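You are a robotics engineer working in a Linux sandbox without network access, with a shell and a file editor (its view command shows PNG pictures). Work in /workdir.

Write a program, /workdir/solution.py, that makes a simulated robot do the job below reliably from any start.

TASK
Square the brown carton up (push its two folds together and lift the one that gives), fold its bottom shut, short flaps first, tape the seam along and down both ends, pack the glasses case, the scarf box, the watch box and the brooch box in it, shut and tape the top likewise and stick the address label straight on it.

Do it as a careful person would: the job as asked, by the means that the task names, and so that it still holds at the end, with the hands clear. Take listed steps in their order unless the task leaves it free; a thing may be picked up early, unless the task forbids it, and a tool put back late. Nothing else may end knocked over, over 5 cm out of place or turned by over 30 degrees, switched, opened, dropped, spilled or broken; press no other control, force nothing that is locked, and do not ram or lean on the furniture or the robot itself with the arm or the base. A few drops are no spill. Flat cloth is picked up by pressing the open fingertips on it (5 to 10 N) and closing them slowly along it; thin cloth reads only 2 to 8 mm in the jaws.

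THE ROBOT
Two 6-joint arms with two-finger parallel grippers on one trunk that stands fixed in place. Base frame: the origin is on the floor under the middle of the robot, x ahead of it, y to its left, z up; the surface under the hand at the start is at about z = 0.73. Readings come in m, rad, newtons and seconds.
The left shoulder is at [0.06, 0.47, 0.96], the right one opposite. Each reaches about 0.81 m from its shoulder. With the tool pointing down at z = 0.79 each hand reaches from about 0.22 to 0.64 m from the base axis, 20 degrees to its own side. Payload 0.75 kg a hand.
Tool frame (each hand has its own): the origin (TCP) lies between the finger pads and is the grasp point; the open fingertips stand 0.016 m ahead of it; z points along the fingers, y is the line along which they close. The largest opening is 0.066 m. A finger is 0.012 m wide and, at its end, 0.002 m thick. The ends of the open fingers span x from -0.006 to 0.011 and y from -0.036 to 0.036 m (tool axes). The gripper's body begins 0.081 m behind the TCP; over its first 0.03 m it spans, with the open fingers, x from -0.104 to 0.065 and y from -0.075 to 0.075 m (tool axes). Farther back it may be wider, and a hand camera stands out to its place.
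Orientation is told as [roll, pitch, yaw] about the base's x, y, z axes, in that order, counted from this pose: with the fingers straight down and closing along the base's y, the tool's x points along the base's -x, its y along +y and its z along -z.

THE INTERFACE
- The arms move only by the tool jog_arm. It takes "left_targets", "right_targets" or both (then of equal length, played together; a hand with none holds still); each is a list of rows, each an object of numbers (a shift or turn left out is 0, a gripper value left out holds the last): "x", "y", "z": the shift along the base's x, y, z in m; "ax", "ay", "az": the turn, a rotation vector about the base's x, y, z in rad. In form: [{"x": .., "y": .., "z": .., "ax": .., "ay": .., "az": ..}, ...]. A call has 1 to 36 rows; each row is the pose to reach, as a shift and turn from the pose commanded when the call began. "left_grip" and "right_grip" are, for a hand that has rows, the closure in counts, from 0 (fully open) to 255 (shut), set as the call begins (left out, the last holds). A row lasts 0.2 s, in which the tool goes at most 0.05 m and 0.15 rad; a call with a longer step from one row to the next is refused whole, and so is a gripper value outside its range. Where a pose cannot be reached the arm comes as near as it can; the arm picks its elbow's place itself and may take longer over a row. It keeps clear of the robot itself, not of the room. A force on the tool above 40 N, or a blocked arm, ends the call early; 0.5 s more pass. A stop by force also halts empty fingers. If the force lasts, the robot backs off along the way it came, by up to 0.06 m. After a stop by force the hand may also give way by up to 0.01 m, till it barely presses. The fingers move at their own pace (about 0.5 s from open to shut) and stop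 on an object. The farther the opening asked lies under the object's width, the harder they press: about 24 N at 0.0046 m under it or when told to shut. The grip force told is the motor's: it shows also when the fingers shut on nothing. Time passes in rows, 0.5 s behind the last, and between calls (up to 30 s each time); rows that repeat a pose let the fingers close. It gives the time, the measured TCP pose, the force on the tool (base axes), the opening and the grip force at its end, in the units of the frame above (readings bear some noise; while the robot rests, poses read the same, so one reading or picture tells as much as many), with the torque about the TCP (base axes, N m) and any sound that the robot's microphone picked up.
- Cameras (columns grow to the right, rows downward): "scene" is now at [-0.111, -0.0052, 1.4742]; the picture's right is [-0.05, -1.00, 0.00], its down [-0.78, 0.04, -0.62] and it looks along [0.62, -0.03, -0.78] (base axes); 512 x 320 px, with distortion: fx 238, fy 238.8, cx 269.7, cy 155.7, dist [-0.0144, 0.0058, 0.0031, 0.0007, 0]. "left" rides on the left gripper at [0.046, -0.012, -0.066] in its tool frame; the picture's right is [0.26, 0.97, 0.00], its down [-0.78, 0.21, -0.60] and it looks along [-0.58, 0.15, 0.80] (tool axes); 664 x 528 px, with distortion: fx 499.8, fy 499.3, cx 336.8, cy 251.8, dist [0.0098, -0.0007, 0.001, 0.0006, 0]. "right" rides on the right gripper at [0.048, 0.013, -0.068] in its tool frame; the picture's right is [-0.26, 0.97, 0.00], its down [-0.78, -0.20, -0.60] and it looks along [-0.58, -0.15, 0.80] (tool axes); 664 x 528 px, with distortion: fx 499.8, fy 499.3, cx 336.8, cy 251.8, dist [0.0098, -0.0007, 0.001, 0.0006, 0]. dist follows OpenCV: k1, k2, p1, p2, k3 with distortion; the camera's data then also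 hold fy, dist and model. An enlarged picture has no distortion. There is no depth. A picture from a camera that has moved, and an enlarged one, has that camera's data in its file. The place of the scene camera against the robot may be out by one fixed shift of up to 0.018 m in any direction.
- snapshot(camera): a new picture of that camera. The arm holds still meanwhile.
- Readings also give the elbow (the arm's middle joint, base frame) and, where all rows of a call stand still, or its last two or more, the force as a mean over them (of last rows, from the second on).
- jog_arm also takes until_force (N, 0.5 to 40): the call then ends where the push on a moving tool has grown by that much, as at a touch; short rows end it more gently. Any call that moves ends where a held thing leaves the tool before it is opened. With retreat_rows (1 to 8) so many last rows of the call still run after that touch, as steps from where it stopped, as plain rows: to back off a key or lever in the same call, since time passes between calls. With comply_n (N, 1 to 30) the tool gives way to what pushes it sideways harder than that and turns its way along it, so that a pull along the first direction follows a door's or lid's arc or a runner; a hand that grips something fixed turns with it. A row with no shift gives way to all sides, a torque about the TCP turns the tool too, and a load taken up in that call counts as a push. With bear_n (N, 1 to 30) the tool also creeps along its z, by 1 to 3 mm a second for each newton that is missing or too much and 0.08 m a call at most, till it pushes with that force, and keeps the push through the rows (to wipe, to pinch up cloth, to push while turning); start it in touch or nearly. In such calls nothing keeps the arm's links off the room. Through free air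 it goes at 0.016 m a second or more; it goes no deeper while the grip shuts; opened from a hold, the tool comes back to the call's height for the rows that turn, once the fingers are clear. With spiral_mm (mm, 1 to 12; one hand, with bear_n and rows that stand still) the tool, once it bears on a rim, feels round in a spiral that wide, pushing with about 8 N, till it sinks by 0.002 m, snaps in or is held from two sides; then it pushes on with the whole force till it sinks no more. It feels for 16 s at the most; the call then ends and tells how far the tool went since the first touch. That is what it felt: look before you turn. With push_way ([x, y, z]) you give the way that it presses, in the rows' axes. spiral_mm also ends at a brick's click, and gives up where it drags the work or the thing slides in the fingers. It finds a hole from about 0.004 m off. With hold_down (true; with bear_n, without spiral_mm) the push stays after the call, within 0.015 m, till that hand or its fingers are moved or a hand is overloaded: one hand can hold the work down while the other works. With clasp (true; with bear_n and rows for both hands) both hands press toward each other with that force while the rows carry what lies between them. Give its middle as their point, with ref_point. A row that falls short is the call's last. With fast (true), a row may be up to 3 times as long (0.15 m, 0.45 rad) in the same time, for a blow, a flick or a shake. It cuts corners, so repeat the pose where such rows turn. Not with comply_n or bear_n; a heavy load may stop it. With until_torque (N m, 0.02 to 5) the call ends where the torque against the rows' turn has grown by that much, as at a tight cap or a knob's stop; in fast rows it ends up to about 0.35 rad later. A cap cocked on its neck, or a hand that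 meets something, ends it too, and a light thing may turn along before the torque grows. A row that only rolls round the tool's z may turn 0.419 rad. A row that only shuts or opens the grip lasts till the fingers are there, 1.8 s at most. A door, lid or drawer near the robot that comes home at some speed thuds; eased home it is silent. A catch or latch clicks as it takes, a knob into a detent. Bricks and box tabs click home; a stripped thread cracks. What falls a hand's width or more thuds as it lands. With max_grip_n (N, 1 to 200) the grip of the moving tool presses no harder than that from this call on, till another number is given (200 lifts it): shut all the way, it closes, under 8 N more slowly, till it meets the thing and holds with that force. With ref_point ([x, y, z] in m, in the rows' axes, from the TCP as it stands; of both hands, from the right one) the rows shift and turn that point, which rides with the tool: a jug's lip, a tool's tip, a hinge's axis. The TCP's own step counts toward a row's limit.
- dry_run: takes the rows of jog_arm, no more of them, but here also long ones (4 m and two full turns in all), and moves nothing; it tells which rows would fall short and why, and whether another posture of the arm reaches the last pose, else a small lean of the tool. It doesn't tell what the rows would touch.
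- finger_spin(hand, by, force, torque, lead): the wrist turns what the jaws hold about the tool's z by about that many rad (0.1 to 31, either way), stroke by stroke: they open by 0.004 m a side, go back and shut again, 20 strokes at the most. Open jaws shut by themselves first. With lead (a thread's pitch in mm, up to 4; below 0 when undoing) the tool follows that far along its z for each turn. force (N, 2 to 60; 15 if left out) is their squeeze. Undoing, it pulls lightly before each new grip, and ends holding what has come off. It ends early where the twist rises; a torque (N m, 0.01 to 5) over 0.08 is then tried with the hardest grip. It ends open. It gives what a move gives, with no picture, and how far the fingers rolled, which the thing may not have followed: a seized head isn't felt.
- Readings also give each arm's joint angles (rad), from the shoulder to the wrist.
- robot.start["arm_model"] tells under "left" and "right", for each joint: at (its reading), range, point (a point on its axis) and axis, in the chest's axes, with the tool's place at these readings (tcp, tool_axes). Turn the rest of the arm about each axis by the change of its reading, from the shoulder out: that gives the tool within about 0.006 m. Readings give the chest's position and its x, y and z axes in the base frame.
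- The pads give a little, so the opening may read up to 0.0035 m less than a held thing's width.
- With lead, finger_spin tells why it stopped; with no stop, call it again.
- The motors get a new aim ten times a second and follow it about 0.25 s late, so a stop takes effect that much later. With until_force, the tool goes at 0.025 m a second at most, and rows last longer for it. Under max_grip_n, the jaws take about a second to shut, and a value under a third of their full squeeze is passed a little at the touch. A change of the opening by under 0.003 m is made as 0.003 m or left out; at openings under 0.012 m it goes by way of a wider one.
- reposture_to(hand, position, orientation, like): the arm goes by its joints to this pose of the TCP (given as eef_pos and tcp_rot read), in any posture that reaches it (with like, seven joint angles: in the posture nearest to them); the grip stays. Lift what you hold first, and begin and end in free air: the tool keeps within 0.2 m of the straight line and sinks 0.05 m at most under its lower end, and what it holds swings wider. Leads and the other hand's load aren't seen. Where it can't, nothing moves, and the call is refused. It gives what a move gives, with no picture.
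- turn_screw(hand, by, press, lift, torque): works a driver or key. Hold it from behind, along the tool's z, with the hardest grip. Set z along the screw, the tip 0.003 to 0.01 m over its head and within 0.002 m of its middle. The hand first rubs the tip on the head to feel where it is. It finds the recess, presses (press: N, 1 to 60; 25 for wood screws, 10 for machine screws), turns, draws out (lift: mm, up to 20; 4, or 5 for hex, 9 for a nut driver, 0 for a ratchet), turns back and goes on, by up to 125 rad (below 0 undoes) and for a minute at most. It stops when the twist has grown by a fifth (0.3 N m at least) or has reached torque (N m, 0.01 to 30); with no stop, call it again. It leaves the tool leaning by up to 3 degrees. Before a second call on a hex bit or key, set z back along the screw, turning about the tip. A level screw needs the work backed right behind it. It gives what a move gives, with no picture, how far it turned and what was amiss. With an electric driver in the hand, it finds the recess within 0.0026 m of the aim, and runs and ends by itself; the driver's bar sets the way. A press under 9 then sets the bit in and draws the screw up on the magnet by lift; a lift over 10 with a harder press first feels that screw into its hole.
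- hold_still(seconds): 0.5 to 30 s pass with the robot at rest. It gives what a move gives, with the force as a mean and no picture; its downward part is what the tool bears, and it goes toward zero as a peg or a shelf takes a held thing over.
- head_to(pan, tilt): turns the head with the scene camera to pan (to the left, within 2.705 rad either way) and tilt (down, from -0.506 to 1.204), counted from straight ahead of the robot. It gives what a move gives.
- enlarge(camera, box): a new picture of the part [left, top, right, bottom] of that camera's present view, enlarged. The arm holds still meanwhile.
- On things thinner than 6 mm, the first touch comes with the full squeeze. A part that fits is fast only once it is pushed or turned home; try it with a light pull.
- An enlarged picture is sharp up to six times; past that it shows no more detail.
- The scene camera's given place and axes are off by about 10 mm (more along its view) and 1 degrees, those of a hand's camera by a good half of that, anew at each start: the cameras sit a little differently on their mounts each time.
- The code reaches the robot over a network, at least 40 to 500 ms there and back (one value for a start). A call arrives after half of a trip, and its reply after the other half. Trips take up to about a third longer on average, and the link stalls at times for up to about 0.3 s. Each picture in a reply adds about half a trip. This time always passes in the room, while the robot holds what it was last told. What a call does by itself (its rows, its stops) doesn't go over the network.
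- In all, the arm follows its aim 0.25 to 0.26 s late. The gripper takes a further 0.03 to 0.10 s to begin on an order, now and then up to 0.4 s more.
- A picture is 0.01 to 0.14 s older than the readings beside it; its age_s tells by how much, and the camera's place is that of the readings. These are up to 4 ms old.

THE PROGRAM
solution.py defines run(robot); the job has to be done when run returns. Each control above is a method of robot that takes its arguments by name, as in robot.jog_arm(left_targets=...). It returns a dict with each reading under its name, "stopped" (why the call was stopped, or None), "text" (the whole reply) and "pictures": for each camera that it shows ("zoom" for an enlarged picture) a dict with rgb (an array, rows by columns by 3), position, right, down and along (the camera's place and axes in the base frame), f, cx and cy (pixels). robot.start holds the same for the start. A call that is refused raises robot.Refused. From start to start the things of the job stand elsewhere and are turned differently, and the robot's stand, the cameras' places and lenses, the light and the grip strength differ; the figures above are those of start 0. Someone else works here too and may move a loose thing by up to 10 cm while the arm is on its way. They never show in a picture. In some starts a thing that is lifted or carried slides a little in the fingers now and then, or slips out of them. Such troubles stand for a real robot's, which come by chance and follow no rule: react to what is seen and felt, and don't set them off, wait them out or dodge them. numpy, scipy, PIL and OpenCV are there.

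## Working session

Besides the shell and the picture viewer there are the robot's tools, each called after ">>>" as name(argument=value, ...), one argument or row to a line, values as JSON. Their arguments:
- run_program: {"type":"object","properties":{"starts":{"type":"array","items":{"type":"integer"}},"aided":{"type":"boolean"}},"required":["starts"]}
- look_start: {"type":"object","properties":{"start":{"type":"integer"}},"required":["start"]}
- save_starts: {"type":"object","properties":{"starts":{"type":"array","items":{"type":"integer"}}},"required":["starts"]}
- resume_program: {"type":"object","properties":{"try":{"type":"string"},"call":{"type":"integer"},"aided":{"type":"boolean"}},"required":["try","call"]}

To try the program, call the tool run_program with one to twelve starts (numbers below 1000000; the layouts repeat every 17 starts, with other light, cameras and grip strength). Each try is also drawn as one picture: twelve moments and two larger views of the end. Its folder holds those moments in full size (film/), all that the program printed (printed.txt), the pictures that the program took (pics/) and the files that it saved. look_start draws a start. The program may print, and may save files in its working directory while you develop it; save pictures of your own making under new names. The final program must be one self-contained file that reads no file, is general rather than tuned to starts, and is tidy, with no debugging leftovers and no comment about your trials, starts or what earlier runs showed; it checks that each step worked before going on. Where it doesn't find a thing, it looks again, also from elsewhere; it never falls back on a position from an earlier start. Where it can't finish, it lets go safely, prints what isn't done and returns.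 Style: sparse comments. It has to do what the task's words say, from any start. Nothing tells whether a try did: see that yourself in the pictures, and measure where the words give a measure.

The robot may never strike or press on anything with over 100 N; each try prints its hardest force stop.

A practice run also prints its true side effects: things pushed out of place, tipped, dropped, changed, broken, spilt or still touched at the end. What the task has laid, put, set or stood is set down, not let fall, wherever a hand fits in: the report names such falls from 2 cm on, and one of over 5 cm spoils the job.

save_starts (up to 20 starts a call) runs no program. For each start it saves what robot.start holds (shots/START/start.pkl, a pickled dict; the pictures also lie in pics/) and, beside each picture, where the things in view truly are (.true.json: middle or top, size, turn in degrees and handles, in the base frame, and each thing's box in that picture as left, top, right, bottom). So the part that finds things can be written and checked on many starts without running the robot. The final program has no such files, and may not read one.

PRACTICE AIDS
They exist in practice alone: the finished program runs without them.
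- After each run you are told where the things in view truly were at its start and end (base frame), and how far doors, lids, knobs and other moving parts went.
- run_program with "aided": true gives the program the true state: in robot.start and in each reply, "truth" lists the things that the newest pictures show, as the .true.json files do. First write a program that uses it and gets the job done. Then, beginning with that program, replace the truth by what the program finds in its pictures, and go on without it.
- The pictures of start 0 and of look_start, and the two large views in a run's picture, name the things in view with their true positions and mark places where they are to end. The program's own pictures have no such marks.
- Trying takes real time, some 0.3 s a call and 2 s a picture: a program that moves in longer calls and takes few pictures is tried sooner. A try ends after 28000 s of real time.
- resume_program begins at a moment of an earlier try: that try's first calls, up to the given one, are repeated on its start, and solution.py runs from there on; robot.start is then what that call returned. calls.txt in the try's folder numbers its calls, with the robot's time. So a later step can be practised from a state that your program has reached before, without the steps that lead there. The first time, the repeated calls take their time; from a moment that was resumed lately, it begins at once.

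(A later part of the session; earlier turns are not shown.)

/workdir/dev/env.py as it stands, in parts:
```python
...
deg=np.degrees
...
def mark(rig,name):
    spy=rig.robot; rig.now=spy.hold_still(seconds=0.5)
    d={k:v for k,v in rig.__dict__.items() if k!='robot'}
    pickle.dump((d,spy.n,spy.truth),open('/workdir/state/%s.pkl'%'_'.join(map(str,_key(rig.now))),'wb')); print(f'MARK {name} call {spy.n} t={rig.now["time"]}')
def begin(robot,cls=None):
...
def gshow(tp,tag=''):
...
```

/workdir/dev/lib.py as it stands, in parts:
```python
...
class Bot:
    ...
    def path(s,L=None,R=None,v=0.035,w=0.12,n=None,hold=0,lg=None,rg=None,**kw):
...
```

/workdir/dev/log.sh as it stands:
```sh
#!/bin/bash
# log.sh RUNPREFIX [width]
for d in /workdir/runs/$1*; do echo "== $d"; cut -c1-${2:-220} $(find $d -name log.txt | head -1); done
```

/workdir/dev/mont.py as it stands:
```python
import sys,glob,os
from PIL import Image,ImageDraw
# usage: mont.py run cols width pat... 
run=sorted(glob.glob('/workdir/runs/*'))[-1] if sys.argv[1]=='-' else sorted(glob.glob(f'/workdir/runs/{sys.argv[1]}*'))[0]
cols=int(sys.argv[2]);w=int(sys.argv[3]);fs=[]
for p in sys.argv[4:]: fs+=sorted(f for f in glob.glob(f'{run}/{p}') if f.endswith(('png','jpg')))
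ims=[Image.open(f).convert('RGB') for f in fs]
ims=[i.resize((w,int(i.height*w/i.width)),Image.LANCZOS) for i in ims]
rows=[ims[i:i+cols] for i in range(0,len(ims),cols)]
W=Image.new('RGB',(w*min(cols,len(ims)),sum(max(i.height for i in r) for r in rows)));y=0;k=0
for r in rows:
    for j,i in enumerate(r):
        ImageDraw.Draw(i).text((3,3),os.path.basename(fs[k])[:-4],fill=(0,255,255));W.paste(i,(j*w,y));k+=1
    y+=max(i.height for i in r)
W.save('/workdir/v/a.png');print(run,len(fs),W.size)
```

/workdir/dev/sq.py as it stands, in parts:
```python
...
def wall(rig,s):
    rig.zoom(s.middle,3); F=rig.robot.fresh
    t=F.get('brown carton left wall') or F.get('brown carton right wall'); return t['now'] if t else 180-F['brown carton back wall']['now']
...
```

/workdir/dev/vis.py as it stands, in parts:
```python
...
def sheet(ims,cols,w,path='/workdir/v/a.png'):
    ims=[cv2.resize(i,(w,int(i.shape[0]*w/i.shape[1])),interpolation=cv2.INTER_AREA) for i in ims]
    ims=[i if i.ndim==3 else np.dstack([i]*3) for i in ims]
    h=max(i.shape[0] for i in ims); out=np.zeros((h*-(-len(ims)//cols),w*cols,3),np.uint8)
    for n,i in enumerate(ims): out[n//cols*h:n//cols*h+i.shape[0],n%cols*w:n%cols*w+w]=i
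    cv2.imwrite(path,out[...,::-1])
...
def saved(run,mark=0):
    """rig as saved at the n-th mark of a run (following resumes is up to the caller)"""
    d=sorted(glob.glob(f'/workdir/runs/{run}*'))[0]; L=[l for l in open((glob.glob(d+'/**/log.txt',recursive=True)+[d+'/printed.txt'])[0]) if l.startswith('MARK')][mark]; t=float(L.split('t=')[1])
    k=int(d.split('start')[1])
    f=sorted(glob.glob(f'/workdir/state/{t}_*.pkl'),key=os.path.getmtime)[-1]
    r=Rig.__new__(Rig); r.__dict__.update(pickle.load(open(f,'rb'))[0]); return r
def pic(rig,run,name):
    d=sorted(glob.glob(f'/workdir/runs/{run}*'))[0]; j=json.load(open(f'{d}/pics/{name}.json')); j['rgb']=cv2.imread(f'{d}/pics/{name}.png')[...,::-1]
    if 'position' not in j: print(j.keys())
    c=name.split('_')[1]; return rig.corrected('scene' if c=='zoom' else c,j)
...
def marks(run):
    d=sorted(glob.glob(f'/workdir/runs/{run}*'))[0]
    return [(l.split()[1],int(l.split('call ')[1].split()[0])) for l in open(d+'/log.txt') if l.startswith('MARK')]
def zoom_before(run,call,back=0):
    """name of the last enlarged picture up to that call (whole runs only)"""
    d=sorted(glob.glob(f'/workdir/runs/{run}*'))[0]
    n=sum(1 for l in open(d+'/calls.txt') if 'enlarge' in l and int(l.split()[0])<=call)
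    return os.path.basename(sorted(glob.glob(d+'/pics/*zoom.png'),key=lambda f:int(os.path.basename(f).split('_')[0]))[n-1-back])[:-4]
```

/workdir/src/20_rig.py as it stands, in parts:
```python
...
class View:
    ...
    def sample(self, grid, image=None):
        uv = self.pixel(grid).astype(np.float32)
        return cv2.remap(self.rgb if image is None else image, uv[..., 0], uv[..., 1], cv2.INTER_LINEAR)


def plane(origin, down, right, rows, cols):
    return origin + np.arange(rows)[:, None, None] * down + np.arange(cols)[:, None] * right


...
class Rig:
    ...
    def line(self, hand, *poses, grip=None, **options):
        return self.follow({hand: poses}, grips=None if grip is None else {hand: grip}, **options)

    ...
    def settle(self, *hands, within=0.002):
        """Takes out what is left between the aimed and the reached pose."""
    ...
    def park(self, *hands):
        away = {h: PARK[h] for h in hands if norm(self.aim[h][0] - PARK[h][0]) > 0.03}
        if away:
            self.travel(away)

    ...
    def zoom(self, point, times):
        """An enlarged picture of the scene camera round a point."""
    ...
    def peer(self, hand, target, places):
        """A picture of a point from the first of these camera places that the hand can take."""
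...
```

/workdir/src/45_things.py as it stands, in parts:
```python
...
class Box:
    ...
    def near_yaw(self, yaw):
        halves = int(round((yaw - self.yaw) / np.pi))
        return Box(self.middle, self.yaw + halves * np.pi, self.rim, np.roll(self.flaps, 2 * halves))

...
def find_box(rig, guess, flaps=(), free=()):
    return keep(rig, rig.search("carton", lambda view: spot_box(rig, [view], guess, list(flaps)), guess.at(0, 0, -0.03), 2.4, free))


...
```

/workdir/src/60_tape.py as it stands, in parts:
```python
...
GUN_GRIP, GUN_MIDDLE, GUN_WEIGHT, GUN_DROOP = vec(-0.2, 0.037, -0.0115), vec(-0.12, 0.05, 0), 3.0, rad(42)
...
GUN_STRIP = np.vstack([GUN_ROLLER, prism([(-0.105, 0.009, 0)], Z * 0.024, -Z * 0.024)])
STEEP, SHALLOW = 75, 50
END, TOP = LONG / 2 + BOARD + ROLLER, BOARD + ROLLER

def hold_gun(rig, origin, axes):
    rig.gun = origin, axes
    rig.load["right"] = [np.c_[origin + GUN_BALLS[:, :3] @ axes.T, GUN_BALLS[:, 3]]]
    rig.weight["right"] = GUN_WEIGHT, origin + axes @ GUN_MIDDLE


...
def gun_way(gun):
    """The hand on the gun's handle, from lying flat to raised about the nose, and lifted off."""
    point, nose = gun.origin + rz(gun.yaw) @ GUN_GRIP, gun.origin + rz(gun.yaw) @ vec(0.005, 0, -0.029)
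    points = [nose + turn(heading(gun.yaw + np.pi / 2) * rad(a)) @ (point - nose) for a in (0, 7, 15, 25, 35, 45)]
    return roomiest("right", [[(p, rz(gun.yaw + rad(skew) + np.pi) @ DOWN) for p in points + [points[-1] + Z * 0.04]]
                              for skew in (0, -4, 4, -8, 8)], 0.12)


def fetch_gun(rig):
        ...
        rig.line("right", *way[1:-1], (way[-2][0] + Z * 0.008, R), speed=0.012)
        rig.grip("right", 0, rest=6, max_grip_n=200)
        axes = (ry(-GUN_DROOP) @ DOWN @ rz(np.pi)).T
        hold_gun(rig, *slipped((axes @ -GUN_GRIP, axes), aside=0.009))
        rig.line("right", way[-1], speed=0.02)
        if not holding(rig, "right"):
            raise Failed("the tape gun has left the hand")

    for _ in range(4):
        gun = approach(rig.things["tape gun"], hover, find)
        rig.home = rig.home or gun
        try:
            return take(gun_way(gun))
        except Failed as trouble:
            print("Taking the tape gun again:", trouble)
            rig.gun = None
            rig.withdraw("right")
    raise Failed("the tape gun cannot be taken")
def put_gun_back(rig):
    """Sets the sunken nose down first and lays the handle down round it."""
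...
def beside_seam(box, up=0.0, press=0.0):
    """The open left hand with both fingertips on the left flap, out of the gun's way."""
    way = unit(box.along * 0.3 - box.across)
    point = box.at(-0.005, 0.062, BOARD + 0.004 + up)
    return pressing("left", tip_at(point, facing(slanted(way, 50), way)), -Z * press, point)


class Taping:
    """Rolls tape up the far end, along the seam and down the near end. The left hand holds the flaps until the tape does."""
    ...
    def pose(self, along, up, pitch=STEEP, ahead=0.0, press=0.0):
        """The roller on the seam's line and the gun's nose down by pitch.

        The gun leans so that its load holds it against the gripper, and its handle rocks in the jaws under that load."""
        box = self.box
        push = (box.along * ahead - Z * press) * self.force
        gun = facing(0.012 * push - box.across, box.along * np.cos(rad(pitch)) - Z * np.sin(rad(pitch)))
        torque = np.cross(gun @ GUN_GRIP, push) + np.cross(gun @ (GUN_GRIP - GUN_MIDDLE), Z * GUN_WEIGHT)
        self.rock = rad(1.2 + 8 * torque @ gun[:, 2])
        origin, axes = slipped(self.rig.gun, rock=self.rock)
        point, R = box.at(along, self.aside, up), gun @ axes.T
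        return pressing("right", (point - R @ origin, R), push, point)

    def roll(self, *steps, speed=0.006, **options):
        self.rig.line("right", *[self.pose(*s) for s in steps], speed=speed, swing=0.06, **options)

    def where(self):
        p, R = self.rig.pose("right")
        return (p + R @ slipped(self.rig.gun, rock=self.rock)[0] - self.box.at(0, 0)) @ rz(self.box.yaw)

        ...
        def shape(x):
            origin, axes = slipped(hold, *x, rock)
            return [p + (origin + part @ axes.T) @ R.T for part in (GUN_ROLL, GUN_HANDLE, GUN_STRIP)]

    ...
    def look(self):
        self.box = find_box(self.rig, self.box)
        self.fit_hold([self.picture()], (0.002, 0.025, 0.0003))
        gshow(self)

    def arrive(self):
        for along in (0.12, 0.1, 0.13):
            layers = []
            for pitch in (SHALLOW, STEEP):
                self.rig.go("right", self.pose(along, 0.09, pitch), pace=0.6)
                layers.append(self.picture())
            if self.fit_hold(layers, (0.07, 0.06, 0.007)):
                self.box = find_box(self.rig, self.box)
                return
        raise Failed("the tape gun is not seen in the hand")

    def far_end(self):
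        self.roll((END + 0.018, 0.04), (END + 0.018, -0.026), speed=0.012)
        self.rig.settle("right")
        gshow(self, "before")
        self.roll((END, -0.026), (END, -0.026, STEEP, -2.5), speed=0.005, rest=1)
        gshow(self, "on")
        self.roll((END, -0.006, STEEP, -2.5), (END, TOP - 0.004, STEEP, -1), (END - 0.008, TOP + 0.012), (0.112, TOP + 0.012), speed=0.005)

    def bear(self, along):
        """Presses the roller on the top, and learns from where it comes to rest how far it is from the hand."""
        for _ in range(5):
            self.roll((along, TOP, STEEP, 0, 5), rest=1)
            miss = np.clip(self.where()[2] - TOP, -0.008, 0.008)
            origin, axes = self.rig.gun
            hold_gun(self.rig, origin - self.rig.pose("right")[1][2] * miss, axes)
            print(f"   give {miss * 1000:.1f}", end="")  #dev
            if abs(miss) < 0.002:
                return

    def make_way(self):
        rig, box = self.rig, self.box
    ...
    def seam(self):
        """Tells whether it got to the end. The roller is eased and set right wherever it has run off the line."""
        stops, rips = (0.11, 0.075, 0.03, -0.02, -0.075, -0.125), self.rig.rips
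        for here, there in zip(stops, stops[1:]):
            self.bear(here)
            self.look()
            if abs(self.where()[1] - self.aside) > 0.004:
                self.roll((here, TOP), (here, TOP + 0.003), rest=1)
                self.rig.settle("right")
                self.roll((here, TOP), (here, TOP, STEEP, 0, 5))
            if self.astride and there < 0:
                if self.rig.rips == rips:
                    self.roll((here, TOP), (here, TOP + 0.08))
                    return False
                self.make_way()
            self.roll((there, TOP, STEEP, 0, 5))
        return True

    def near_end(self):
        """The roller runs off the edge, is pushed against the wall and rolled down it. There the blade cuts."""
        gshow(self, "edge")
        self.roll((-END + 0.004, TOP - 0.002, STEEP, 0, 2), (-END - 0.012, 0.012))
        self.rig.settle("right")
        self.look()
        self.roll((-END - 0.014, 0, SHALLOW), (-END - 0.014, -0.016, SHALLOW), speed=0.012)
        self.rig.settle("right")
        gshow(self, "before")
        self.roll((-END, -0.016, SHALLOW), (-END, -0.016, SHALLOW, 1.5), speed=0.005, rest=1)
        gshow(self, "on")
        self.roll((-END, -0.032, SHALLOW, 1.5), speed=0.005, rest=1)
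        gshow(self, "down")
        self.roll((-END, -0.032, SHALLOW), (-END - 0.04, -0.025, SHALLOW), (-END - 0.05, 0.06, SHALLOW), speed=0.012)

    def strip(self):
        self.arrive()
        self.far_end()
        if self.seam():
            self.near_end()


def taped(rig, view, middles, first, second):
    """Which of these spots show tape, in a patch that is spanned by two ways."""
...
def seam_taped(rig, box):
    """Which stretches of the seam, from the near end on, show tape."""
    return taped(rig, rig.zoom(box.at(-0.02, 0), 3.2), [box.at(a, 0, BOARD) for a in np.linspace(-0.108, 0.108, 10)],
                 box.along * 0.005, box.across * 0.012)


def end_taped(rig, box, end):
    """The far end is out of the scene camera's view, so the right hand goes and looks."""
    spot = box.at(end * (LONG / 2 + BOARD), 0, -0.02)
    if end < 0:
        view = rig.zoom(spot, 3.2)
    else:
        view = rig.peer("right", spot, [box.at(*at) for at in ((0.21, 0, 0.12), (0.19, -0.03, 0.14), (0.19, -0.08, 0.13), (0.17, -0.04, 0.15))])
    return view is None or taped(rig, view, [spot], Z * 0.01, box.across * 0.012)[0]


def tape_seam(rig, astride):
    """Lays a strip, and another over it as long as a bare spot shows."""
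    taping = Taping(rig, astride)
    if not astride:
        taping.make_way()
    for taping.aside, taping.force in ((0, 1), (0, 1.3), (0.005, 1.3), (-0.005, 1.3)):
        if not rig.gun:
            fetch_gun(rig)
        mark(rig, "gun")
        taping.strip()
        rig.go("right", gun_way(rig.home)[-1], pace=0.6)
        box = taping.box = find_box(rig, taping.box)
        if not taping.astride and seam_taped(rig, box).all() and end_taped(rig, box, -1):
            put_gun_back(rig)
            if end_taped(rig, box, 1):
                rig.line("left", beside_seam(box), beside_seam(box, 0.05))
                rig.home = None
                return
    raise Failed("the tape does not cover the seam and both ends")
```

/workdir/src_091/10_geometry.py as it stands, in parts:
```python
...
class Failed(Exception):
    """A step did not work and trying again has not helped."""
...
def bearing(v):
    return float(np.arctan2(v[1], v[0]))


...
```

```bash
cd /workdir; python dev/mont.py 096 3 500 pics/259_zoom.png pics/263_zoom.png pics/269_zoom.png pics/271_zoom.png pics/273_zoom.png pics/280_zoom.png
```

```text
/workdir/runs/096_start0 6 (1500, 624)
```

View /workdir/v/a.png

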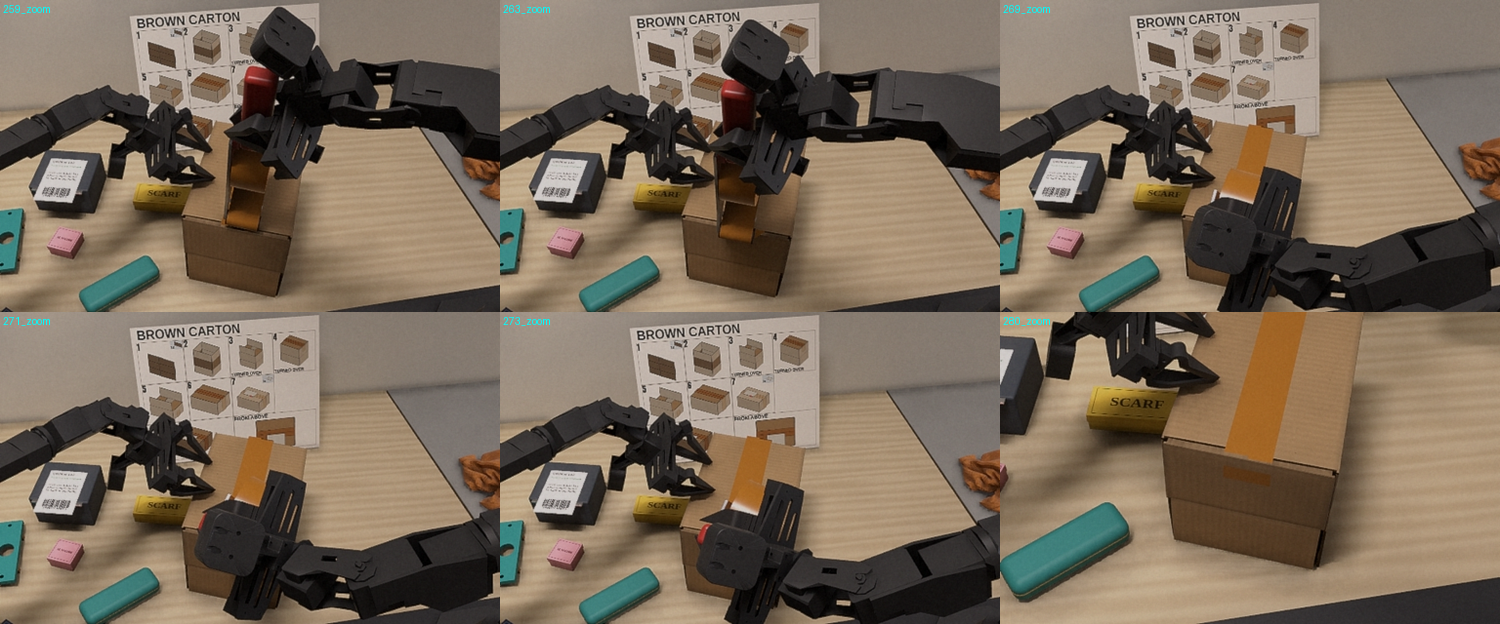

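```bash
cd /workdir; python - <<'E'
import cv2,numpy as np,glob
a=cv2.imread('runs/096_start0/pics/280_zoom.png'); h,w=a.shape[:2]; print(a.shape)
a=a[int(h*.3):int(h*.75),int(w*.28):int(w*.75)]
import sys; sys.path.insert(0,'dev')
from vis import *
m=dict((n,c) for n,c in marks('091_start8') if n=='tape'); first=[c for n,c in marks('091_start8') if n=='tape'][0]
b=cv2.imread('runs/091_start8/pics/'+zoom_before('091_start8',first,1)+'.png'); b=b[int(h*.3):int(h*.75),int(w*.28):int(w*.75)]
cv2.imwrite('v/a.png',np.hstack([cv2.resize(i,None,fx=2,fy=2,interpolation=cv2.INTER_CUBIC) for i in (a,b)]))
E
```

```text
(320, 512, 3)
```

View /workdir/v/a.png

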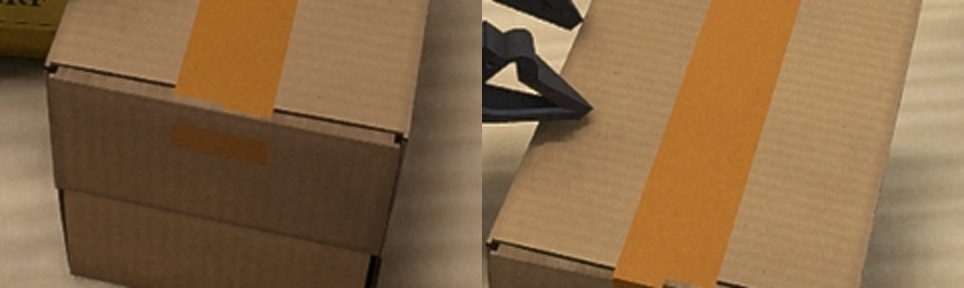

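```bash
cd /workdir; grep -n "cells" runs/091_start{8,9,12,13,3,6}/log.txt | cut -c1-120; cat > dev/t33.py <<'E'
from vis import *
ims=[]
for run in ('091_start8','091_start9','091_start3','091_start13'):
    for i,(n,c) in enumerate(marks(run)):
        if n=='tape':
            rig=saved(run,i); b=rig.things['carton'].near_yaw(0); v=pic(rig,run,zoom_before(run,c))
            ims.append(v.sample(plane(b.at(-LONG/2-BOARD,.07,.015),-Z*.0005,-b.across*.0005,170,280)))
rig=saved('096',1); b=rig.things['carton'].near_yaw(0); v=pic(rig,'096','280_zoom'); ims.append(v.sample(plane(b.at(-LONG/2-BOARD,.07,.015),-Z*.0005,-b.across*.0005,170,280)))
sheet(ims,3,420)
E
cd dev; python t33.py
```

```text
runs/091_start8/log.txt:68:   cells [ 1.  1.  1.  1.  1.  1.  1.  1.  1.  1. -1.]
runs/091_start8/log.txt:105:   cells [1. 1. 1. 1. 1. 1. 1. 1. 1. 1. 1.]
runs/091_start8/log.txt:237:   cells [1.  1.  1.  1.  1.  1.  1.  1.  1.  1.  0.9]
runs/091_start9/log.txt:73:   cells [1. 1. 1. 1. 1. 1. 1. 1. 1. 1. 1.]
runs/091_start12/log.txt:69:   cells [ 1.   1.   1.   1.  -1.  -0.9  1.   1.   1.   1.   1. ]
runs/091_start12/log.txt:108:   cells [1. 1. 1. 1. 1. 1. 1. 1. 1. 1. 1.]
runs/091_start13/log.txt:72:   cells [1. 1. 1. 1. 1. 1. 1. 1. 1. 1. 1.]
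runs/091_start3/log.txt:69:   cells [1. 1. 1. 1. 1. 1. 1. 1. 1. 1. 1.]
runs/091_start6/log.txt:67:   cells [1. 1. 1. 1. 1. 1. 1. 1. 1. 1. 1.]
```

View /workdir/v/a.png

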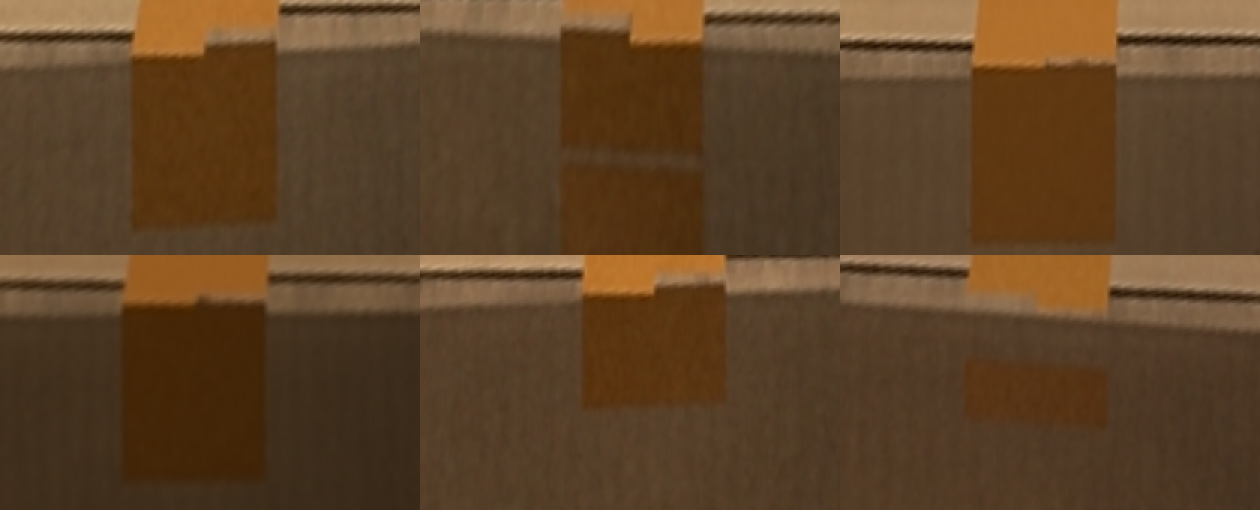

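```bash
cd /workdir; cat > dev/step.py <<'E'
def run(robot):
    robot.head_to(pan=-0.2,tilt=0.6)
    r=robot.snapshot(camera='scene')
    robot.enlarge(camera='scene',box=[215,95,345,185])
E
python - <<'E'
import cv2
a=cv2.imread('/workdir/runs/096_start0/pics/206_zoom.png'); b=cv2.imread('/workdir/runs/096_start0/pics/259_zoom.png')
import glob
best=sorted(glob.glob('/workdir/runs/091_start8/pics/*_right.png'))[:6]+sorted(glob.glob('/workdir/runs/091_start8/pics/*_left.png'))[:7]
import numpy as np
ims=[cv2.resize(cv2.imread(f),(300,238)) for f in best[:12]]
cv2.imwrite('/workdir/v/a.png',np.vstack([np.hstack(ims[i:i+4]) for i in (0,4,8)]))
E
```

```text
(no output)
```

>>> run_program(
  starts=[7],
)

```text
start 7: the program ran to its end; ended at 2 s after 3 calls; force stops 0; side effects: none; picture: runs/097_start7/film.png
truly, at the start (base frame, m): glasses case middle [0.357, 0.092, 0.748], turned -89.0 degrees; brown carton inside top [0.258, -0.192, 0.818], turned -76.0 degrees; scarf box middle [0.433, 0.111, 0.745], turned -85.0 degrees; watch box middle [0.274, 0.158, 0.75], turned 4.0 degrees; brooch box middle [0.34, 0.301, 0.744], turned -82.0 degrees; address label middle [0.531, 0.078, 0.805], turned -76.0 degrees; brown carton left top flap middle [0.38, -0.126, 0.739], turned to 0.0 degrees (shut 90.0, open 0.0); brown carton front top flap middle [0.392, -0.159, 0.732], turned to 0.0 degrees (shut 90.0, open 0.0); brown carton left wall middle [0.293, -0.148, 0.739], turned to 2.0 degrees (shut 90.0, open 0.0); label feeder middle [0.556, 0.084, 0.767], turned -76.0 degrees; phone bridge middle [0.467, 0.295, 0.747], turned -90.0 degrees; brown carton back top flap middle [0.433, -0.324, 0.742], turned to 0.0 degrees (shut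 90.0, open 0.0); brown carton left bottom flap middle [0.205, -0.169, 0.739], turned to 0.0 degrees (shut 90.0, open 0.0); brown carton back wall middle [0.342, -0.347, 0.742], turned to 178.0 degrees (shut 90.0, open 0.0); brown carton front bottom flap middle [0.21, -0.204, 0.732], turned to 0.0 degrees (shut 90.0, open 0.0); light bar middle [0.467, 0.359, 0.752], turned 0.0 degrees
truly, at the end (base frame, m): glasses case middle [0.357, 0.092, 0.748], turned -89.0 degrees; brown carton inside top [0.258, -0.192, 0.818], turned -76.0 degrees; scarf box middle [0.433, 0.111, 0.745], turned -85.0 degrees; watch box middle [0.274, 0.158, 0.75], turned 4.0 degrees; brooch box middle [0.34, 0.301, 0.744], turned -82.0 degrees; address label middle [0.531, 0.078, 0.805], turned -76.0 degrees; brown carton left top flap middle [0.38, -0.126, 0.739], turned to 0.0 degrees (shut 90.0, open 0.0); brown carton front top flap middle [0.392, -0.159, 0.732], turned to 0.0 degrees (shut 90.0, open 0.0); brown carton left wall middle [0.293, -0.148, 0.739], turned to 2.0 degrees (shut 90.0, open 0.0); label feeder middle [0.556, 0.084, 0.767], turned -76.0 degrees; phone bridge middle [0.467, 0.295, 0.747], turned -90.0 degrees; brown carton back top flap middle [0.433, -0.324, 0.742], turned to 0.0 degrees (shut 90.0, open 0.0); brown carton left bottom flap middle [0.205, -0.169, 0.739], turned to 0.0 degrees (shut 90.0, open 0.0); brown carton back wall middle [0.342, -0.347, 0.742], turned to 178.0 degrees (shut 90.0, open 0.0); brown carton front bottom flap middle [0.21, -0.204, 0.732], turned to 0.0 degrees (shut 90.0, open 0.0); light bar middle [0.467, 0.359, 0.752], turned 0.0 degrees
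truly, parts that move: brown carton left top flap turns from 90 (shut) to 0 (open) degrees: 0 at the start, 0 to 0 on the way, 0 at the end; brown carton front top flap turns from 90 (shut) to 0 (open) degrees: 0 at the start, 0 to 0 on the way, 0 at the end; brown carton left wall turns from 90 (shut) to 0 (open) degrees: 2 at the start, 2 to 2 on the way, 2 at the end; brown carton back top flap turns from 90 (shut) to 0 (open) degrees: 0 at the start, 0 to 0 on the way, 0 at the end; brown carton left bottom flap turns from 90 (shut) to 0 (open) degrees: 0 at the start, 0 to 0 on the way, 0 at the end; brown carton back wall turns from 90 (shut) to 0 (open) degrees: 178 at the start, 178 to 178 on the way, 178 at the end; brown carton front bottom flap turns from 90 (shut) to 0 (open) degrees: 0 at the start, 0 to 0 on the way, 0 at the end
```

```bash
cd /workdir; f=$(ls runs/097_start7/pics/*zoom.png); python -c "
import cv2;a=cv2.imread('$f');print(a.shape);cv2.imwrite('v/a.png',cv2.resize(a,None,fx=2.2,fy=2.2,interpolation=cv2.INTER_CUBIC))"
```

```text
(320, 512, 3)
```

View /workdir/v/a.png

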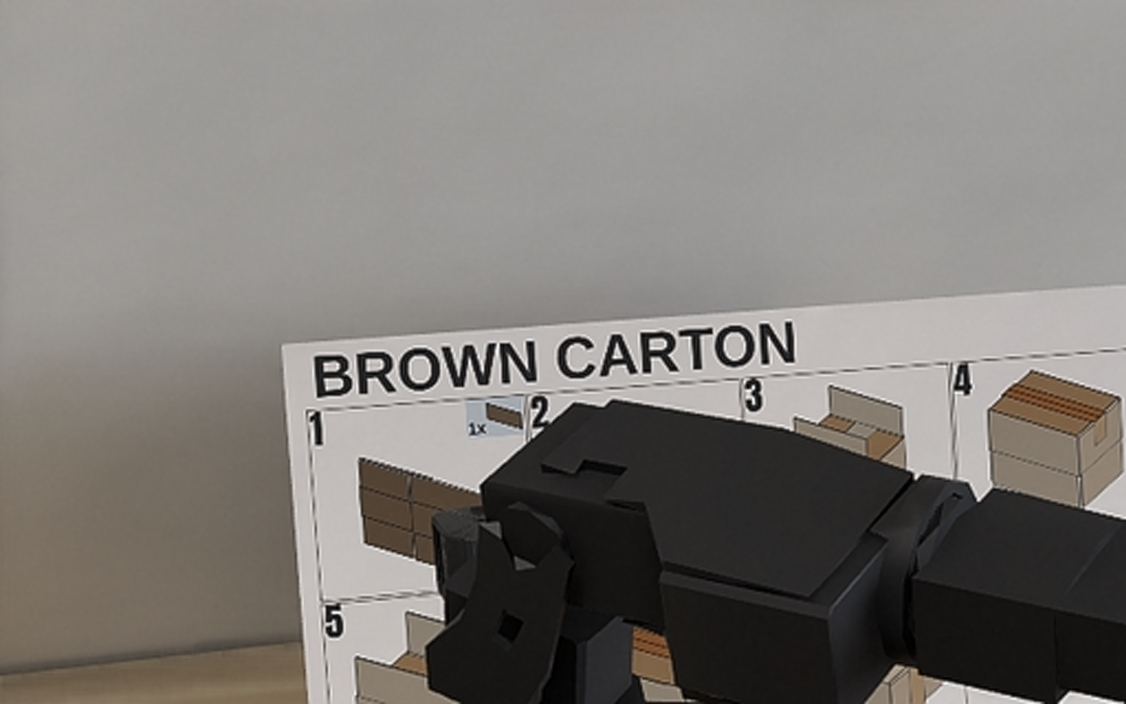

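```bash
cd /workdir
python - <<'E'
def sub(path, old, new):
    s=open(path).read(); assert s.count(old)==1, (path, old[:60], s.count(old)); open(path,'w').write(s.replace(old,new))
p='src/60_tape.py'
sub(p,'''        torque = np.cross(gun @ GUN_GRIP, push) + np.cross(gun @ (GUN_GRIP - GUN_MIDDLE), Z * GUN_WEIGHT)
        self.rock = rad(1.2 + 8 * torque @ gun[:, 2])
''','''        torque = (np.cross(gun @ GUN_GRIP, push) + np.cross(gun @ (GUN_GRIP - GUN_MIDDLE), Z * GUN_WEIGHT)) @ gun[:, 2]
        self.rock = rad(3.3 * np.tanh(torque / 0.04) + 6 * torque)
''')
s=open(p).read()
a=s.index('    def far_end'); b=s.index('    def bear')
s=s[:a]+'''    def far_end(self):
        self.roll((END + 0.012, 0.04, UPRIGHT), (END + 0.012, -DEPTH, UPRIGHT), speed=0.012)
        self.rig.settle("right")
        gshow(self, "before")
        self.roll((END, -DEPTH, UPRIGHT, -1), speed=0.005, rest=1)
        gshow(self, "on")
        self.roll((END, -0.002, UPRIGHT - 4, -1), speed=0.005, rest=1)
        gshow(self, "up")
        self.roll((END + 0.006, 0), (END + 0.004, TOP + 0.02), (0.108, TOP + 0.02), speed=0.01)
        self.rig.settle("right")

'''+s[b:]
a=s.index('    def near_end'); b=s.index('    def strip')
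s=s[:a]+'''    def near_end(self):
        """The roller runs off the edge and down the wall. The carton is left free to slide, which limits the push on the gun."""
        gshow(self, "edge")
        self.roll((-END + 0.004, TOP - 0.002, STEEP, 0, 2), (-END - 0.016, 0.014))
        self.rig.line("left", beside_seam(self.box), beside_seam(self.box, 0.03), speed=0.015)
        self.rig.settle("right")
        self.look()
        mark(self.rig, "off")
        self.near_wall()

    def near_wall(self):
        self.roll((-END - 0.016, 0.01, SHALLOW), (-END - 0.016, -0.006, SHALLOW), speed=0.012)
        self.rig.settle("right")
        gshow(self, "before")
        self.roll((-END + 0.008, -0.006, SHALLOW), speed=0.004, rest=1)
        gshow(self, "on")
        self.roll((-END + 0.018, -DEPTH, SHALLOW), speed=0.004, rest=1)
        gshow(self, "down")
        self.roll((-END - 0.03, -DEPTH, SHALLOW), (-END - 0.04, 0.06, SHALLOW), speed=0.012)

'''+s[b:]
s=s.replace('STEEP, SHALLOW = 75, 50','UPRIGHT, STEEP, SHALLOW = 84, 75, 45').replace('END, TOP = LONG / 2 + BOARD + ROLLER, BOARD + ROLLER','END, TOP, DEPTH = LONG / 2 + BOARD + ROLLER, BOARD + ROLLER, 0.055')
s=s.replace('stops, rips = (0.11, 0.075,','stops, rips = (0.108, 0.075,')
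a=s.index('    spot = box.at(end'); b=s.index('def tape_seam')
s=s[:a]+'''    spots = [box.at(end * (LONG / 2 + BOARD), 0, -depth) for depth in (0.01, 0.03, 0.05)]
    if end < 0:
        view = rig.zoom(spots[1], 4)
    else:
        view = rig.peer("right", spots[1], [box.at(*at) for at in ((0.21, 0, 0.12), (0.19, -0.03, 0.14), (0.19, -0.08, 0.13), (0.17, -0.04, 0.15))])
    rig.walls = getattr(rig, "walls", []) + [view.sample(plane(box.at(end * (LONG / 2 + BOARD), .07, .015), -Z * .0005, -box.across * .0005, 200, 280))]; cv2.imwrite("walls.png", np.hstack(rig.walls)[..., ::-1])  #dev
    return view is None or taped(rig, view, spots, Z * 0.004, box.across * 0.012).all()


'''+s[b:]
open(p,'w').write(s)
s=open('dev/env.py').read()
s=s.replace("""hand {deg(np.arccos(A[2,2])):.0f}\"""","""box {(c[:2]*1000).round()} {deg(bearing(al)):.1f}\"""")
open('dev/env.py','w').write(s)
E
cat > dev/step.py <<'E'
from env import *
def run(robot):
    rig=begin(robot); rig.verbose=0; rig.showfit=0
    hold_gun(rig,*rig.gun)
    t=Taping(rig,True); t.strip()
    rig.go("right", gun_way(rig.home)[-1], pace=0.6)
    box=find_box(rig,t.box); seam_taped(rig,box); end_taped(rig,box,-1)
    t.box=box; t.arrive()
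    put_gun_back(rig); end_taped(rig,box,1); rig.park(*HANDS)
E
```

```text
(no output)
```

>>> resume_program(
  try="093_start0",
  call=169,
  aided=true,
)

```text
start 0: the program ran to its end; ended at 427 s after 71 calls; force stops 0; side effects: carton back bottom is still touched; carton front bottom is still touched; tape gun is still touched; picture: runs/098_start0/film.png
truly, at the start (base frame, m): brown carton middle [0.343, -0.168, 0.732], turned -78.0 degrees; glasses case middle [0.329, 0.08, 0.748], turned -64.0 degrees; brown carton inside top [0.299, -0.177, 0.818], turned -78.0 degrees; scarf box middle [0.525, -0.018, 0.745], turned -105.0 degrees; watch box middle [0.261, 0.271, 0.75], turned 139.0 degrees; brooch box middle [0.442, 0.182, 0.744], turned 65.0 degrees; address label middle [0.556, 0.183, 0.805], turned -104.0 degrees; brown carton back top flap middle [0.47, -0.315, 0.742], turned to 0.0 degrees (shut 90.0, open 0.0); brown carton back wall middle [0.378, -0.334, 0.742], turned to 178.0 degrees (shut 90.0, open 0.0); brown carton front top flap middle [0.435, -0.148, 0.732], turned to 0.0 degrees (shut 90.0, open 0.0); brown carton left top flap middle [0.424, -0.115, 0.739], turned to 0.0 degrees (shut 90.0, open 0.0); brown carton left wall middle [0.336, -0.134, 0.739], turned to 2.0 degrees (shut 90.0, open 0.0); brown carton back bottom flap middle [0.286, -0.353, 0.742], turned to 0.0 degrees (shut 90.0, open 0.0); red tape gun middle [0.486, -0.506, 0.759], turned 17.0 degrees; brown carton front bottom flap middle [0.251, -0.187, 0.732], turned to 0.0 degrees (shut 90.0, open 0.0); brown carton left bottom flap middle [0.248, -0.152, 0.739], turned to 0.0 degrees (shut 90.0, open 0.0)
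truly, at the end (base frame, m): brown carton middle [0.34, -0.258, 0.865], turned -26.0 degrees; glasses case middle [0.329, 0.08, 0.748], turned -64.0 degrees; brown carton inside top [0.378, -0.181, 0.91], turned -26.0 degrees; scarf box middle [0.527, -0.018, 0.745], turned -104.0 degrees; watch box middle [0.261, 0.271, 0.75], turned 139.0 degrees; brooch box middle [0.442, 0.182, 0.744], turned 65.0 degrees; address label middle [0.556, 0.183, 0.805], turned -104.0 degrees; brown carton left bottom flap middle [0.308, -0.147, 0.912], turned to 90.4 degrees (shut 90.0, open 0.0); brown carton back bottom flap middle [0.4, -0.143, 0.916], turned to 90.3 degrees (shut 90.0, open 0.0); brown carton front bottom flap middle [0.359, -0.22, 0.916], turned to 90.3 degrees (shut 90.0, open 0.0); red tape gun middle [0.505, -0.254, 1.095], turned -48.0 degrees; brown carton left wall middle [0.27, -0.127, 0.866], turned to 88.9 degrees (shut 90.0, open 0.0); brown carton left top flap middle [0.27, -0.127, 0.776], turned to 0.0 degrees (shut 90.0, open 0.0); leaflet middle [0.778, -0.2, 0.863], turned -89.0 degrees; label feeder middle [0.581, 0.176, 0.767], turned -104.0 degrees
truly, parts that move: brown carton back top flap turns from 90 (shut) to 0 (open) degrees: 0 at the start, -8.9 to 0 on the way, -7.7 at the end; brown carton back wall turns from 90 (shut) to 0 (open) degrees: 178 at the start, 91 to 178 on the way, 91.1 at the end; brown carton front top flap turns from 90 (shut) to 0 (open) degrees: 0 at the start, 0 to 11.1 on the way, 10.5 at the end; brown carton left top flap turns from 90 (shut) to 0 (open) degrees: 0 at the start, 0 to 0 on the way, 0 at the end; brown carton left wall turns from 90 (shut) to 0 (open) degrees: 2 at the start, 2 to 89 on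 the way, 88.9 at the end; brown carton back bottom flap turns from 90 (shut) to 0 (open) degrees: 0 at the start, 0 to 90.3 on the way, 90.3 at the end; brown carton front bottom flap turns from 90 (shut) to 0 (open) degrees: 0 at the start, 0 to 90.3 on the way, 90.3 at the end; brown carton left bottom flap turns from 90 (shut) to 0 (open) degrees: 0 at the start, 0 to 90.4 on the way, 90.4 at the end
CRASH Traceback (most recent call last):
```

```bash
cd /workdir; dev/log.sh 098 170; cp runs/098_start0/walls.png v/a.png
```

```text
== /workdir/runs/098_start0
resumed, mismatch 0.1
   hold [-6.5 -3.6] 9.6 match 0.96 0.64
   before n [150   1 -54] rock -3.4 TRUE [156   1 -49] twist -3.9 droop -0.6 tilt 90 box [ 412 -167] -22.5
   [180]>> heard: rip
   on n [141  -0 -50] rock 4.1 TRUE [139  -3 -45] twist 1.4 droop -1.1 tilt 89 box [ 412 -167] -22.5
   up n [134   1   2] rock 4.0 TRUE [132  -1   7] twist 1.4 droop -1.2 tilt 90 box [ 412 -167] -22.5
   give -8.0   give -8.0   give -8.0   give -8.0   give -8.0   hold [-0.  -1.4] 0.1 match 0.73 0.55
    n [118 -18  14] rock -1.6 TRUE [139 -15 -20] twist 2.1 droop 0.6 tilt 90 box [ 412 -167] -22.5
   give -8.0   give -4.8   give -2.1   give -1.6   hold [0.  0.3] 0.1 match 0.70 0.49
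   hold [-0.   0.6] 0.7 match 0.70 0.49
    n [114  -9  16] rock -1.6 TRUE [141  -6 -31] twist 3.8 droop -0.0 tilt 92 box [ 404 -171] -23.5
   give -5.2   give -1.8   hold [0.  0.9] 0.0 match 0.63 0.33
   hold [0.  3.3] 0.1 match 0.63 0.36
    n [70 10 16] rock -1.6 TRUE [147   5 -14] twist 17.8 droop -4.2 tilt 79 box [ 382 -181] -25.8
   [222]>> heard: snap
   cells [-0.7 -0.   0.  -0.5 -1.  -1.  -1.  -1.  -1.  -0.6]
   cells [-1.  -0.9 -1. ]
   hold [-9.7 -0.2] 3.7 match 0.66 0.41
   hold [-10.5  -0.1] 4.1 match 0.66 0.42
   hold [-10.    0.1] 4.2 match 0.66 0.41
   hold [-11.1   0.3] 4.9 match 0.65 0.42
   hold [-9.1  0. ] 4.9 match 0.66 0.41
   hold [-10.    0.1] 5.0 match 0.67 0.41
CRASH Traceback (most recent call last):
  File "solution.py", line 7, in run
    step.run(robot)
    ~~~~~~~~^^^^^^^
  File "/workdir/dev/step.py", line 8, in run
    t.box=box; t.arrive()
               ~~~~~~~~^^
  File "/workdir/src/60_tape.py", line 154, in arrive
    raise Failed("the tape gun is not seen in the hand")
env.Failed: the tape gun is not seen in the hand
```

View /workdir/v/a.png

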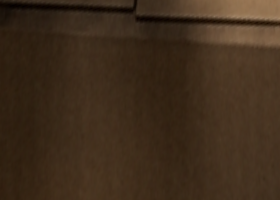

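```bash
cd /workdir; python - <<'E'
p='src/60_tape.py'
def sub(old, new):
    s=open(p).read(); assert s.count(old)==1, (old[:60], s.count(old)); open(p,'w').write(s.replace(old,new))
sub('''        torque = (np.cross(gun @ GUN_GRIP, push) + np.cross(gun @ (GUN_GRIP - GUN_MIDDLE), Z * GUN_WEIGHT)) @ gun[:, 2]
        self.rock = rad(3.3 * np.tanh(torque / 0.04) + 6 * torque)
''','')
sub('''        The gun leans so that its load holds it against the gripper, and its handle rocks in the jaws under that load."""''','''        The gun leans so that its load holds it against the gripper."""''')
sub('UPRIGHT, STEEP, SHALLOW = 84, 75, 45\n','''UPRIGHT, STEEP, SHALLOW = 84, 75, 45
# The handle rocks in the jaws and stays so: the nose is up by this much under its own weight, on the far wall and after that.
HANGING, PULLED, EASED = rad((-4.2, 3.5, 0.8))
''')
sub('''        for along in (0.12, 0.1, 0.13):
''','''        self.rock = HANGING
        for along in (0.12, 0.1, 0.13):
''')
sub('''        self.roll((END, -DEPTH, UPRIGHT, -1), speed''','''        self.rock = PULLED
        self.roll((END, -DEPTH, UPRIGHT, -1), speed''')
sub('''        self.roll((END + 0.006, 0), (END + 0.004, TOP + 0.02), (0.108, TOP + 0.02), speed=0.01)
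''','''        self.rock = EASED
        self.roll((END + 0.002, 0.004), (END, TOP + 0.018), (0.105, TOP + 0.018), speed=0.01)
''')
sub('stops, rips = (0.108,','stops, rips = (0.105,')
sub('''        for _ in range(5):
            self.roll((along, TOP''','''        for _ in range(4):
            self.roll((along, TOP''')
sub('np.clip(self.where()[2] - TOP, -0.008, 0.008)','np.clip(self.where()[2] - TOP, -0.005, 0.01)')
sub('''            if abs(miss) < 0.002:
                return
''','''            if abs(miss) < 0.002:
                return
        raise Failed("the roller does not come to bear on the carton")
''')
sub('''    def near_wall(self):
''','''    def near_wall(self):
        self.rock = HANGING
''')
E
```

```text
(no output)
```

>>> resume_program(
  try="093_start0",
  call=169,
  aided=true,
)

```text
start 0: the program ran to its end; ended at 474 s after 94 calls; force stops 0; side effects: none; picture: runs/099_start0/film.png
truly, at the start (base frame, m): brown carton middle [0.343, -0.168, 0.732], turned -78.0 degrees; glasses case middle [0.329, 0.08, 0.748], turned -64.0 degrees; brown carton inside top [0.299, -0.177, 0.818], turned -78.0 degrees; scarf box middle [0.525, -0.018, 0.745], turned -105.0 degrees; watch box middle [0.261, 0.271, 0.75], turned 139.0 degrees; brooch box middle [0.442, 0.182, 0.744], turned 65.0 degrees; address label middle [0.556, 0.183, 0.805], turned -104.0 degrees; brown carton back top flap middle [0.47, -0.315, 0.742], turned to 0.0 degrees (shut 90.0, open 0.0); brown carton back wall middle [0.378, -0.334, 0.742], turned to 178.0 degrees (shut 90.0, open 0.0); brown carton front top flap middle [0.435, -0.148, 0.732], turned to 0.0 degrees (shut 90.0, open 0.0); brown carton left top flap middle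 [0.424, -0.115, 0.739], turned to 0.0 degrees (shut 90.0, open 0.0); brown carton left wall middle [0.336, -0.134, 0.739], turned to 2.0 degrees (shut 90.0, open 0.0); brown carton back bottom flap middle [0.286, -0.353, 0.742], turned to 0.0 degrees (shut 90.0, open 0.0); red tape gun middle [0.486, -0.506, 0.759], turned 17.0 degrees; brown carton front bottom flap middle [0.251, -0.187, 0.732], turned to 0.0 degrees (shut 90.0, open 0.0); brown carton left bottom flap middle [0.248, -0.152, 0.739], turned to 0.0 degrees (shut 90.0, open 0.0)
truly, at the end (base frame, m): brown carton middle [0.4, -0.256, 0.866], turned -21.0 degrees; glasses case middle [0.329, 0.08, 0.748], turned -64.0 degrees; brown carton inside top [0.432, -0.175, 0.911], turned -21.0 degrees; scarf box middle [0.527, -0.018, 0.745], turned -104.0 degrees; watch box middle [0.261, 0.271, 0.75], turned 139.0 degrees; brooch box middle [0.442, 0.182, 0.744], turned 65.0 degrees; address label middle [0.556, 0.183, 0.805], turned -104.0 degrees; battery pack middle [0.292, 0.49, 0.753], turned -86.0 degrees; side rail middle [0.467, 0.512, 0.747], turned -90.0 degrees; side rail middle [0.467, 0.462, 0.747], turned -90.0 degrees; purple turntable middle [0.282, 0.655, 0.739], turned -90.0 degrees; light bar middle [0.467, 0.411, 0.752], turned 0.0 degrees; bar rest middle [0.467, 0.4, 0.736], turned -90.0 degrees; light bar middle [0.467, 0.359, 0.752], turned 0.0 degrees; orange t-shirt middle [0.49, -0.809, 0.76], its own corners (two of the hem, then the upper outer ends) [[0.504, -0.843, 0.737], [0.507, -0.816, 0.731], [0.575, -0.751, 0.731], [0.389, -0.837, 0.731]], the middle of its top edge [0.472, -0.765, 0.732], 21% lying open; red tape gun middle [0.496, -0.509, 0.759], turned 16.0 degrees
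truly, parts that move: brown carton back top flap turns from 90 (shut) to 0 (open) degrees: 0 at the start, -0.2 to 0.6 on the way, 0.6 at the end; brown carton back wall turns from 90 (shut) to 0 (open) degrees: 178 at the start, 91.2 to 178 on the way, 91.2 at the end; brown carton front top flap turns from 90 (shut) to 0 (open) degrees: 0 at the start, 0 to 2.5 on the way, 1.4 at the end; brown carton left top flap turns from 90 (shut) to 0 (open) degrees: 0 at the start, 0 to 0 on the way, 0 at the end; brown carton left wall turns from 90 (shut) to 0 (open) degrees: 2 at the start, 2 to 88.8 on the way, 88.8 at the end; brown carton back bottom flap turns from 90 (shut) to 0 (open) degrees: 0 at the start, 0 to 90.3 on the way, 90.3 at the end; brown carton front bottom flap turns from 90 (shut) to 0 (open) degrees: 0 at the start, 0 to 90.3 on the way, 90.3 at the end; brown carton left bottom flap turns from 90 (shut) to 0 (open) degrees: 0 at the start, 0 to 90.2 on the way, 90 at the end
MARK off call 236 t=398.2
```

```bash
cd /workdir; dev/log.sh 099 170; cp runs/099_start0/walls.png v/a.png
```

```text
== /workdir/runs/099_start0
resumed, mismatch 0.1
   hold [-6.8 -3.8] 10.2 match 0.95 0.63
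   before n [149   0 -56] rock -4.2 TRUE [159   4 -51] twist -3.5 droop 0.2 tilt 90 box [ 412 -167] -22.5
   [179]>> heard: rip
   on n [140   1 -52] rock 3.5 TRUE [137   0 -47] twist 0.4 droop -1.1 tilt 89 box [ 412 -167] -22.5
   up n [138  -0  -2] rock 3.5 TRUE [135  -0   3] twist 0.5 droop -0.9 tilt 89 box [ 412 -167] -22.5
   [186]>> heard: snap, rip
   give -5.0   give -0.5   hold [-0.  -1.2] 0.1 match 0.95 0.54
    n [105  -6  16] rock 0.8 TRUE [110  -6  16] twist 0.2 droop -0.5 tilt 92 box [ 412 -167] -22.5
   [194]>> heard: rip
   give -0.4   hold [ 0.  -0.6] 0.0 match 0.94 0.53
    n [82 -7 16] rock 0.8 TRUE [87 -7 16] twist 0.3 droop -0.3 tilt 92 box [ 412 -167] -22.5
   [201]>> heard: rip
   [202]>> heard: rip
   give -0.9   hold [ 0.  -1.3] 0.0 match 0.90 0.41
    n [ 39 -10  16] rock 0.8 TRUE [ 43 -10  15] twist -0.1 droop -0.5 tilt 91 box [ 412 -167] -22.7
   [207]>> heard: rip
   [213]>> heard: rip
   give 0.2   hold [ 0.  -3.3] -0.0 match 0.89 0.34
    n [-15 -15  16] rock 0.8 TRUE [-12 -15  15] twist -0.2 droop -0.0 tilt 90 box [ 412 -167] -22.7
   [218]>> heard: rip
   [220]>> heard: rip
   [221]>> heard: rip
   give -0.3   hold [-0.  -1.3] -0.0 match 0.91 0.27
    n [-73 -11  16] rock 0.8 TRUE [-71 -12  15] twist -0.9 droop -0.1 tilt 91 box [ 412 -166] -22.7
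   [229]>> heard: rip
   edge n [-129   -7    9] rock 0.8 TRUE [-129  -17    9] twist -1.4 droop -2.4 tilt 90 box [ 412 -166] -22.7
   hold [-0.  -1.7] -0.0 match 0.80 0.27
    n [-151   -4   15] rock 0.8 TRUE [-151   -7   14] twist -1.4 droop -0.1 tilt 89 box [ 412 -166] -22.7
MARK off call 236 t=398.2
   before n [-152    3   -5] rock -4.2 TRUE [-143    5   -1] twist -4.3 droop 1.8 tilt 93 box [ 412 -166] -22.6
   on n [-129    2   -7] rock -4.2 TRUE [-136    5   -6] twist -4.9 droop 1.7 tilt 93 box [ 425 -172] -22.4
   down n [-120    4  -54] rock -4.2 TRUE [-136   10  -52] twist -4.8 droop 2.3 tilt 93 box [ 433 -176] -21.9
   [244]>> heard: snap
   cells [1. 1. 1. 1. 1. 1. 1. 1. 1. 1.]
   cells [-1. -1. -1.]
   hold [1.5 3.8] 2.3 match 0.91 0.59
   cells [-1. -1.  1.]
```

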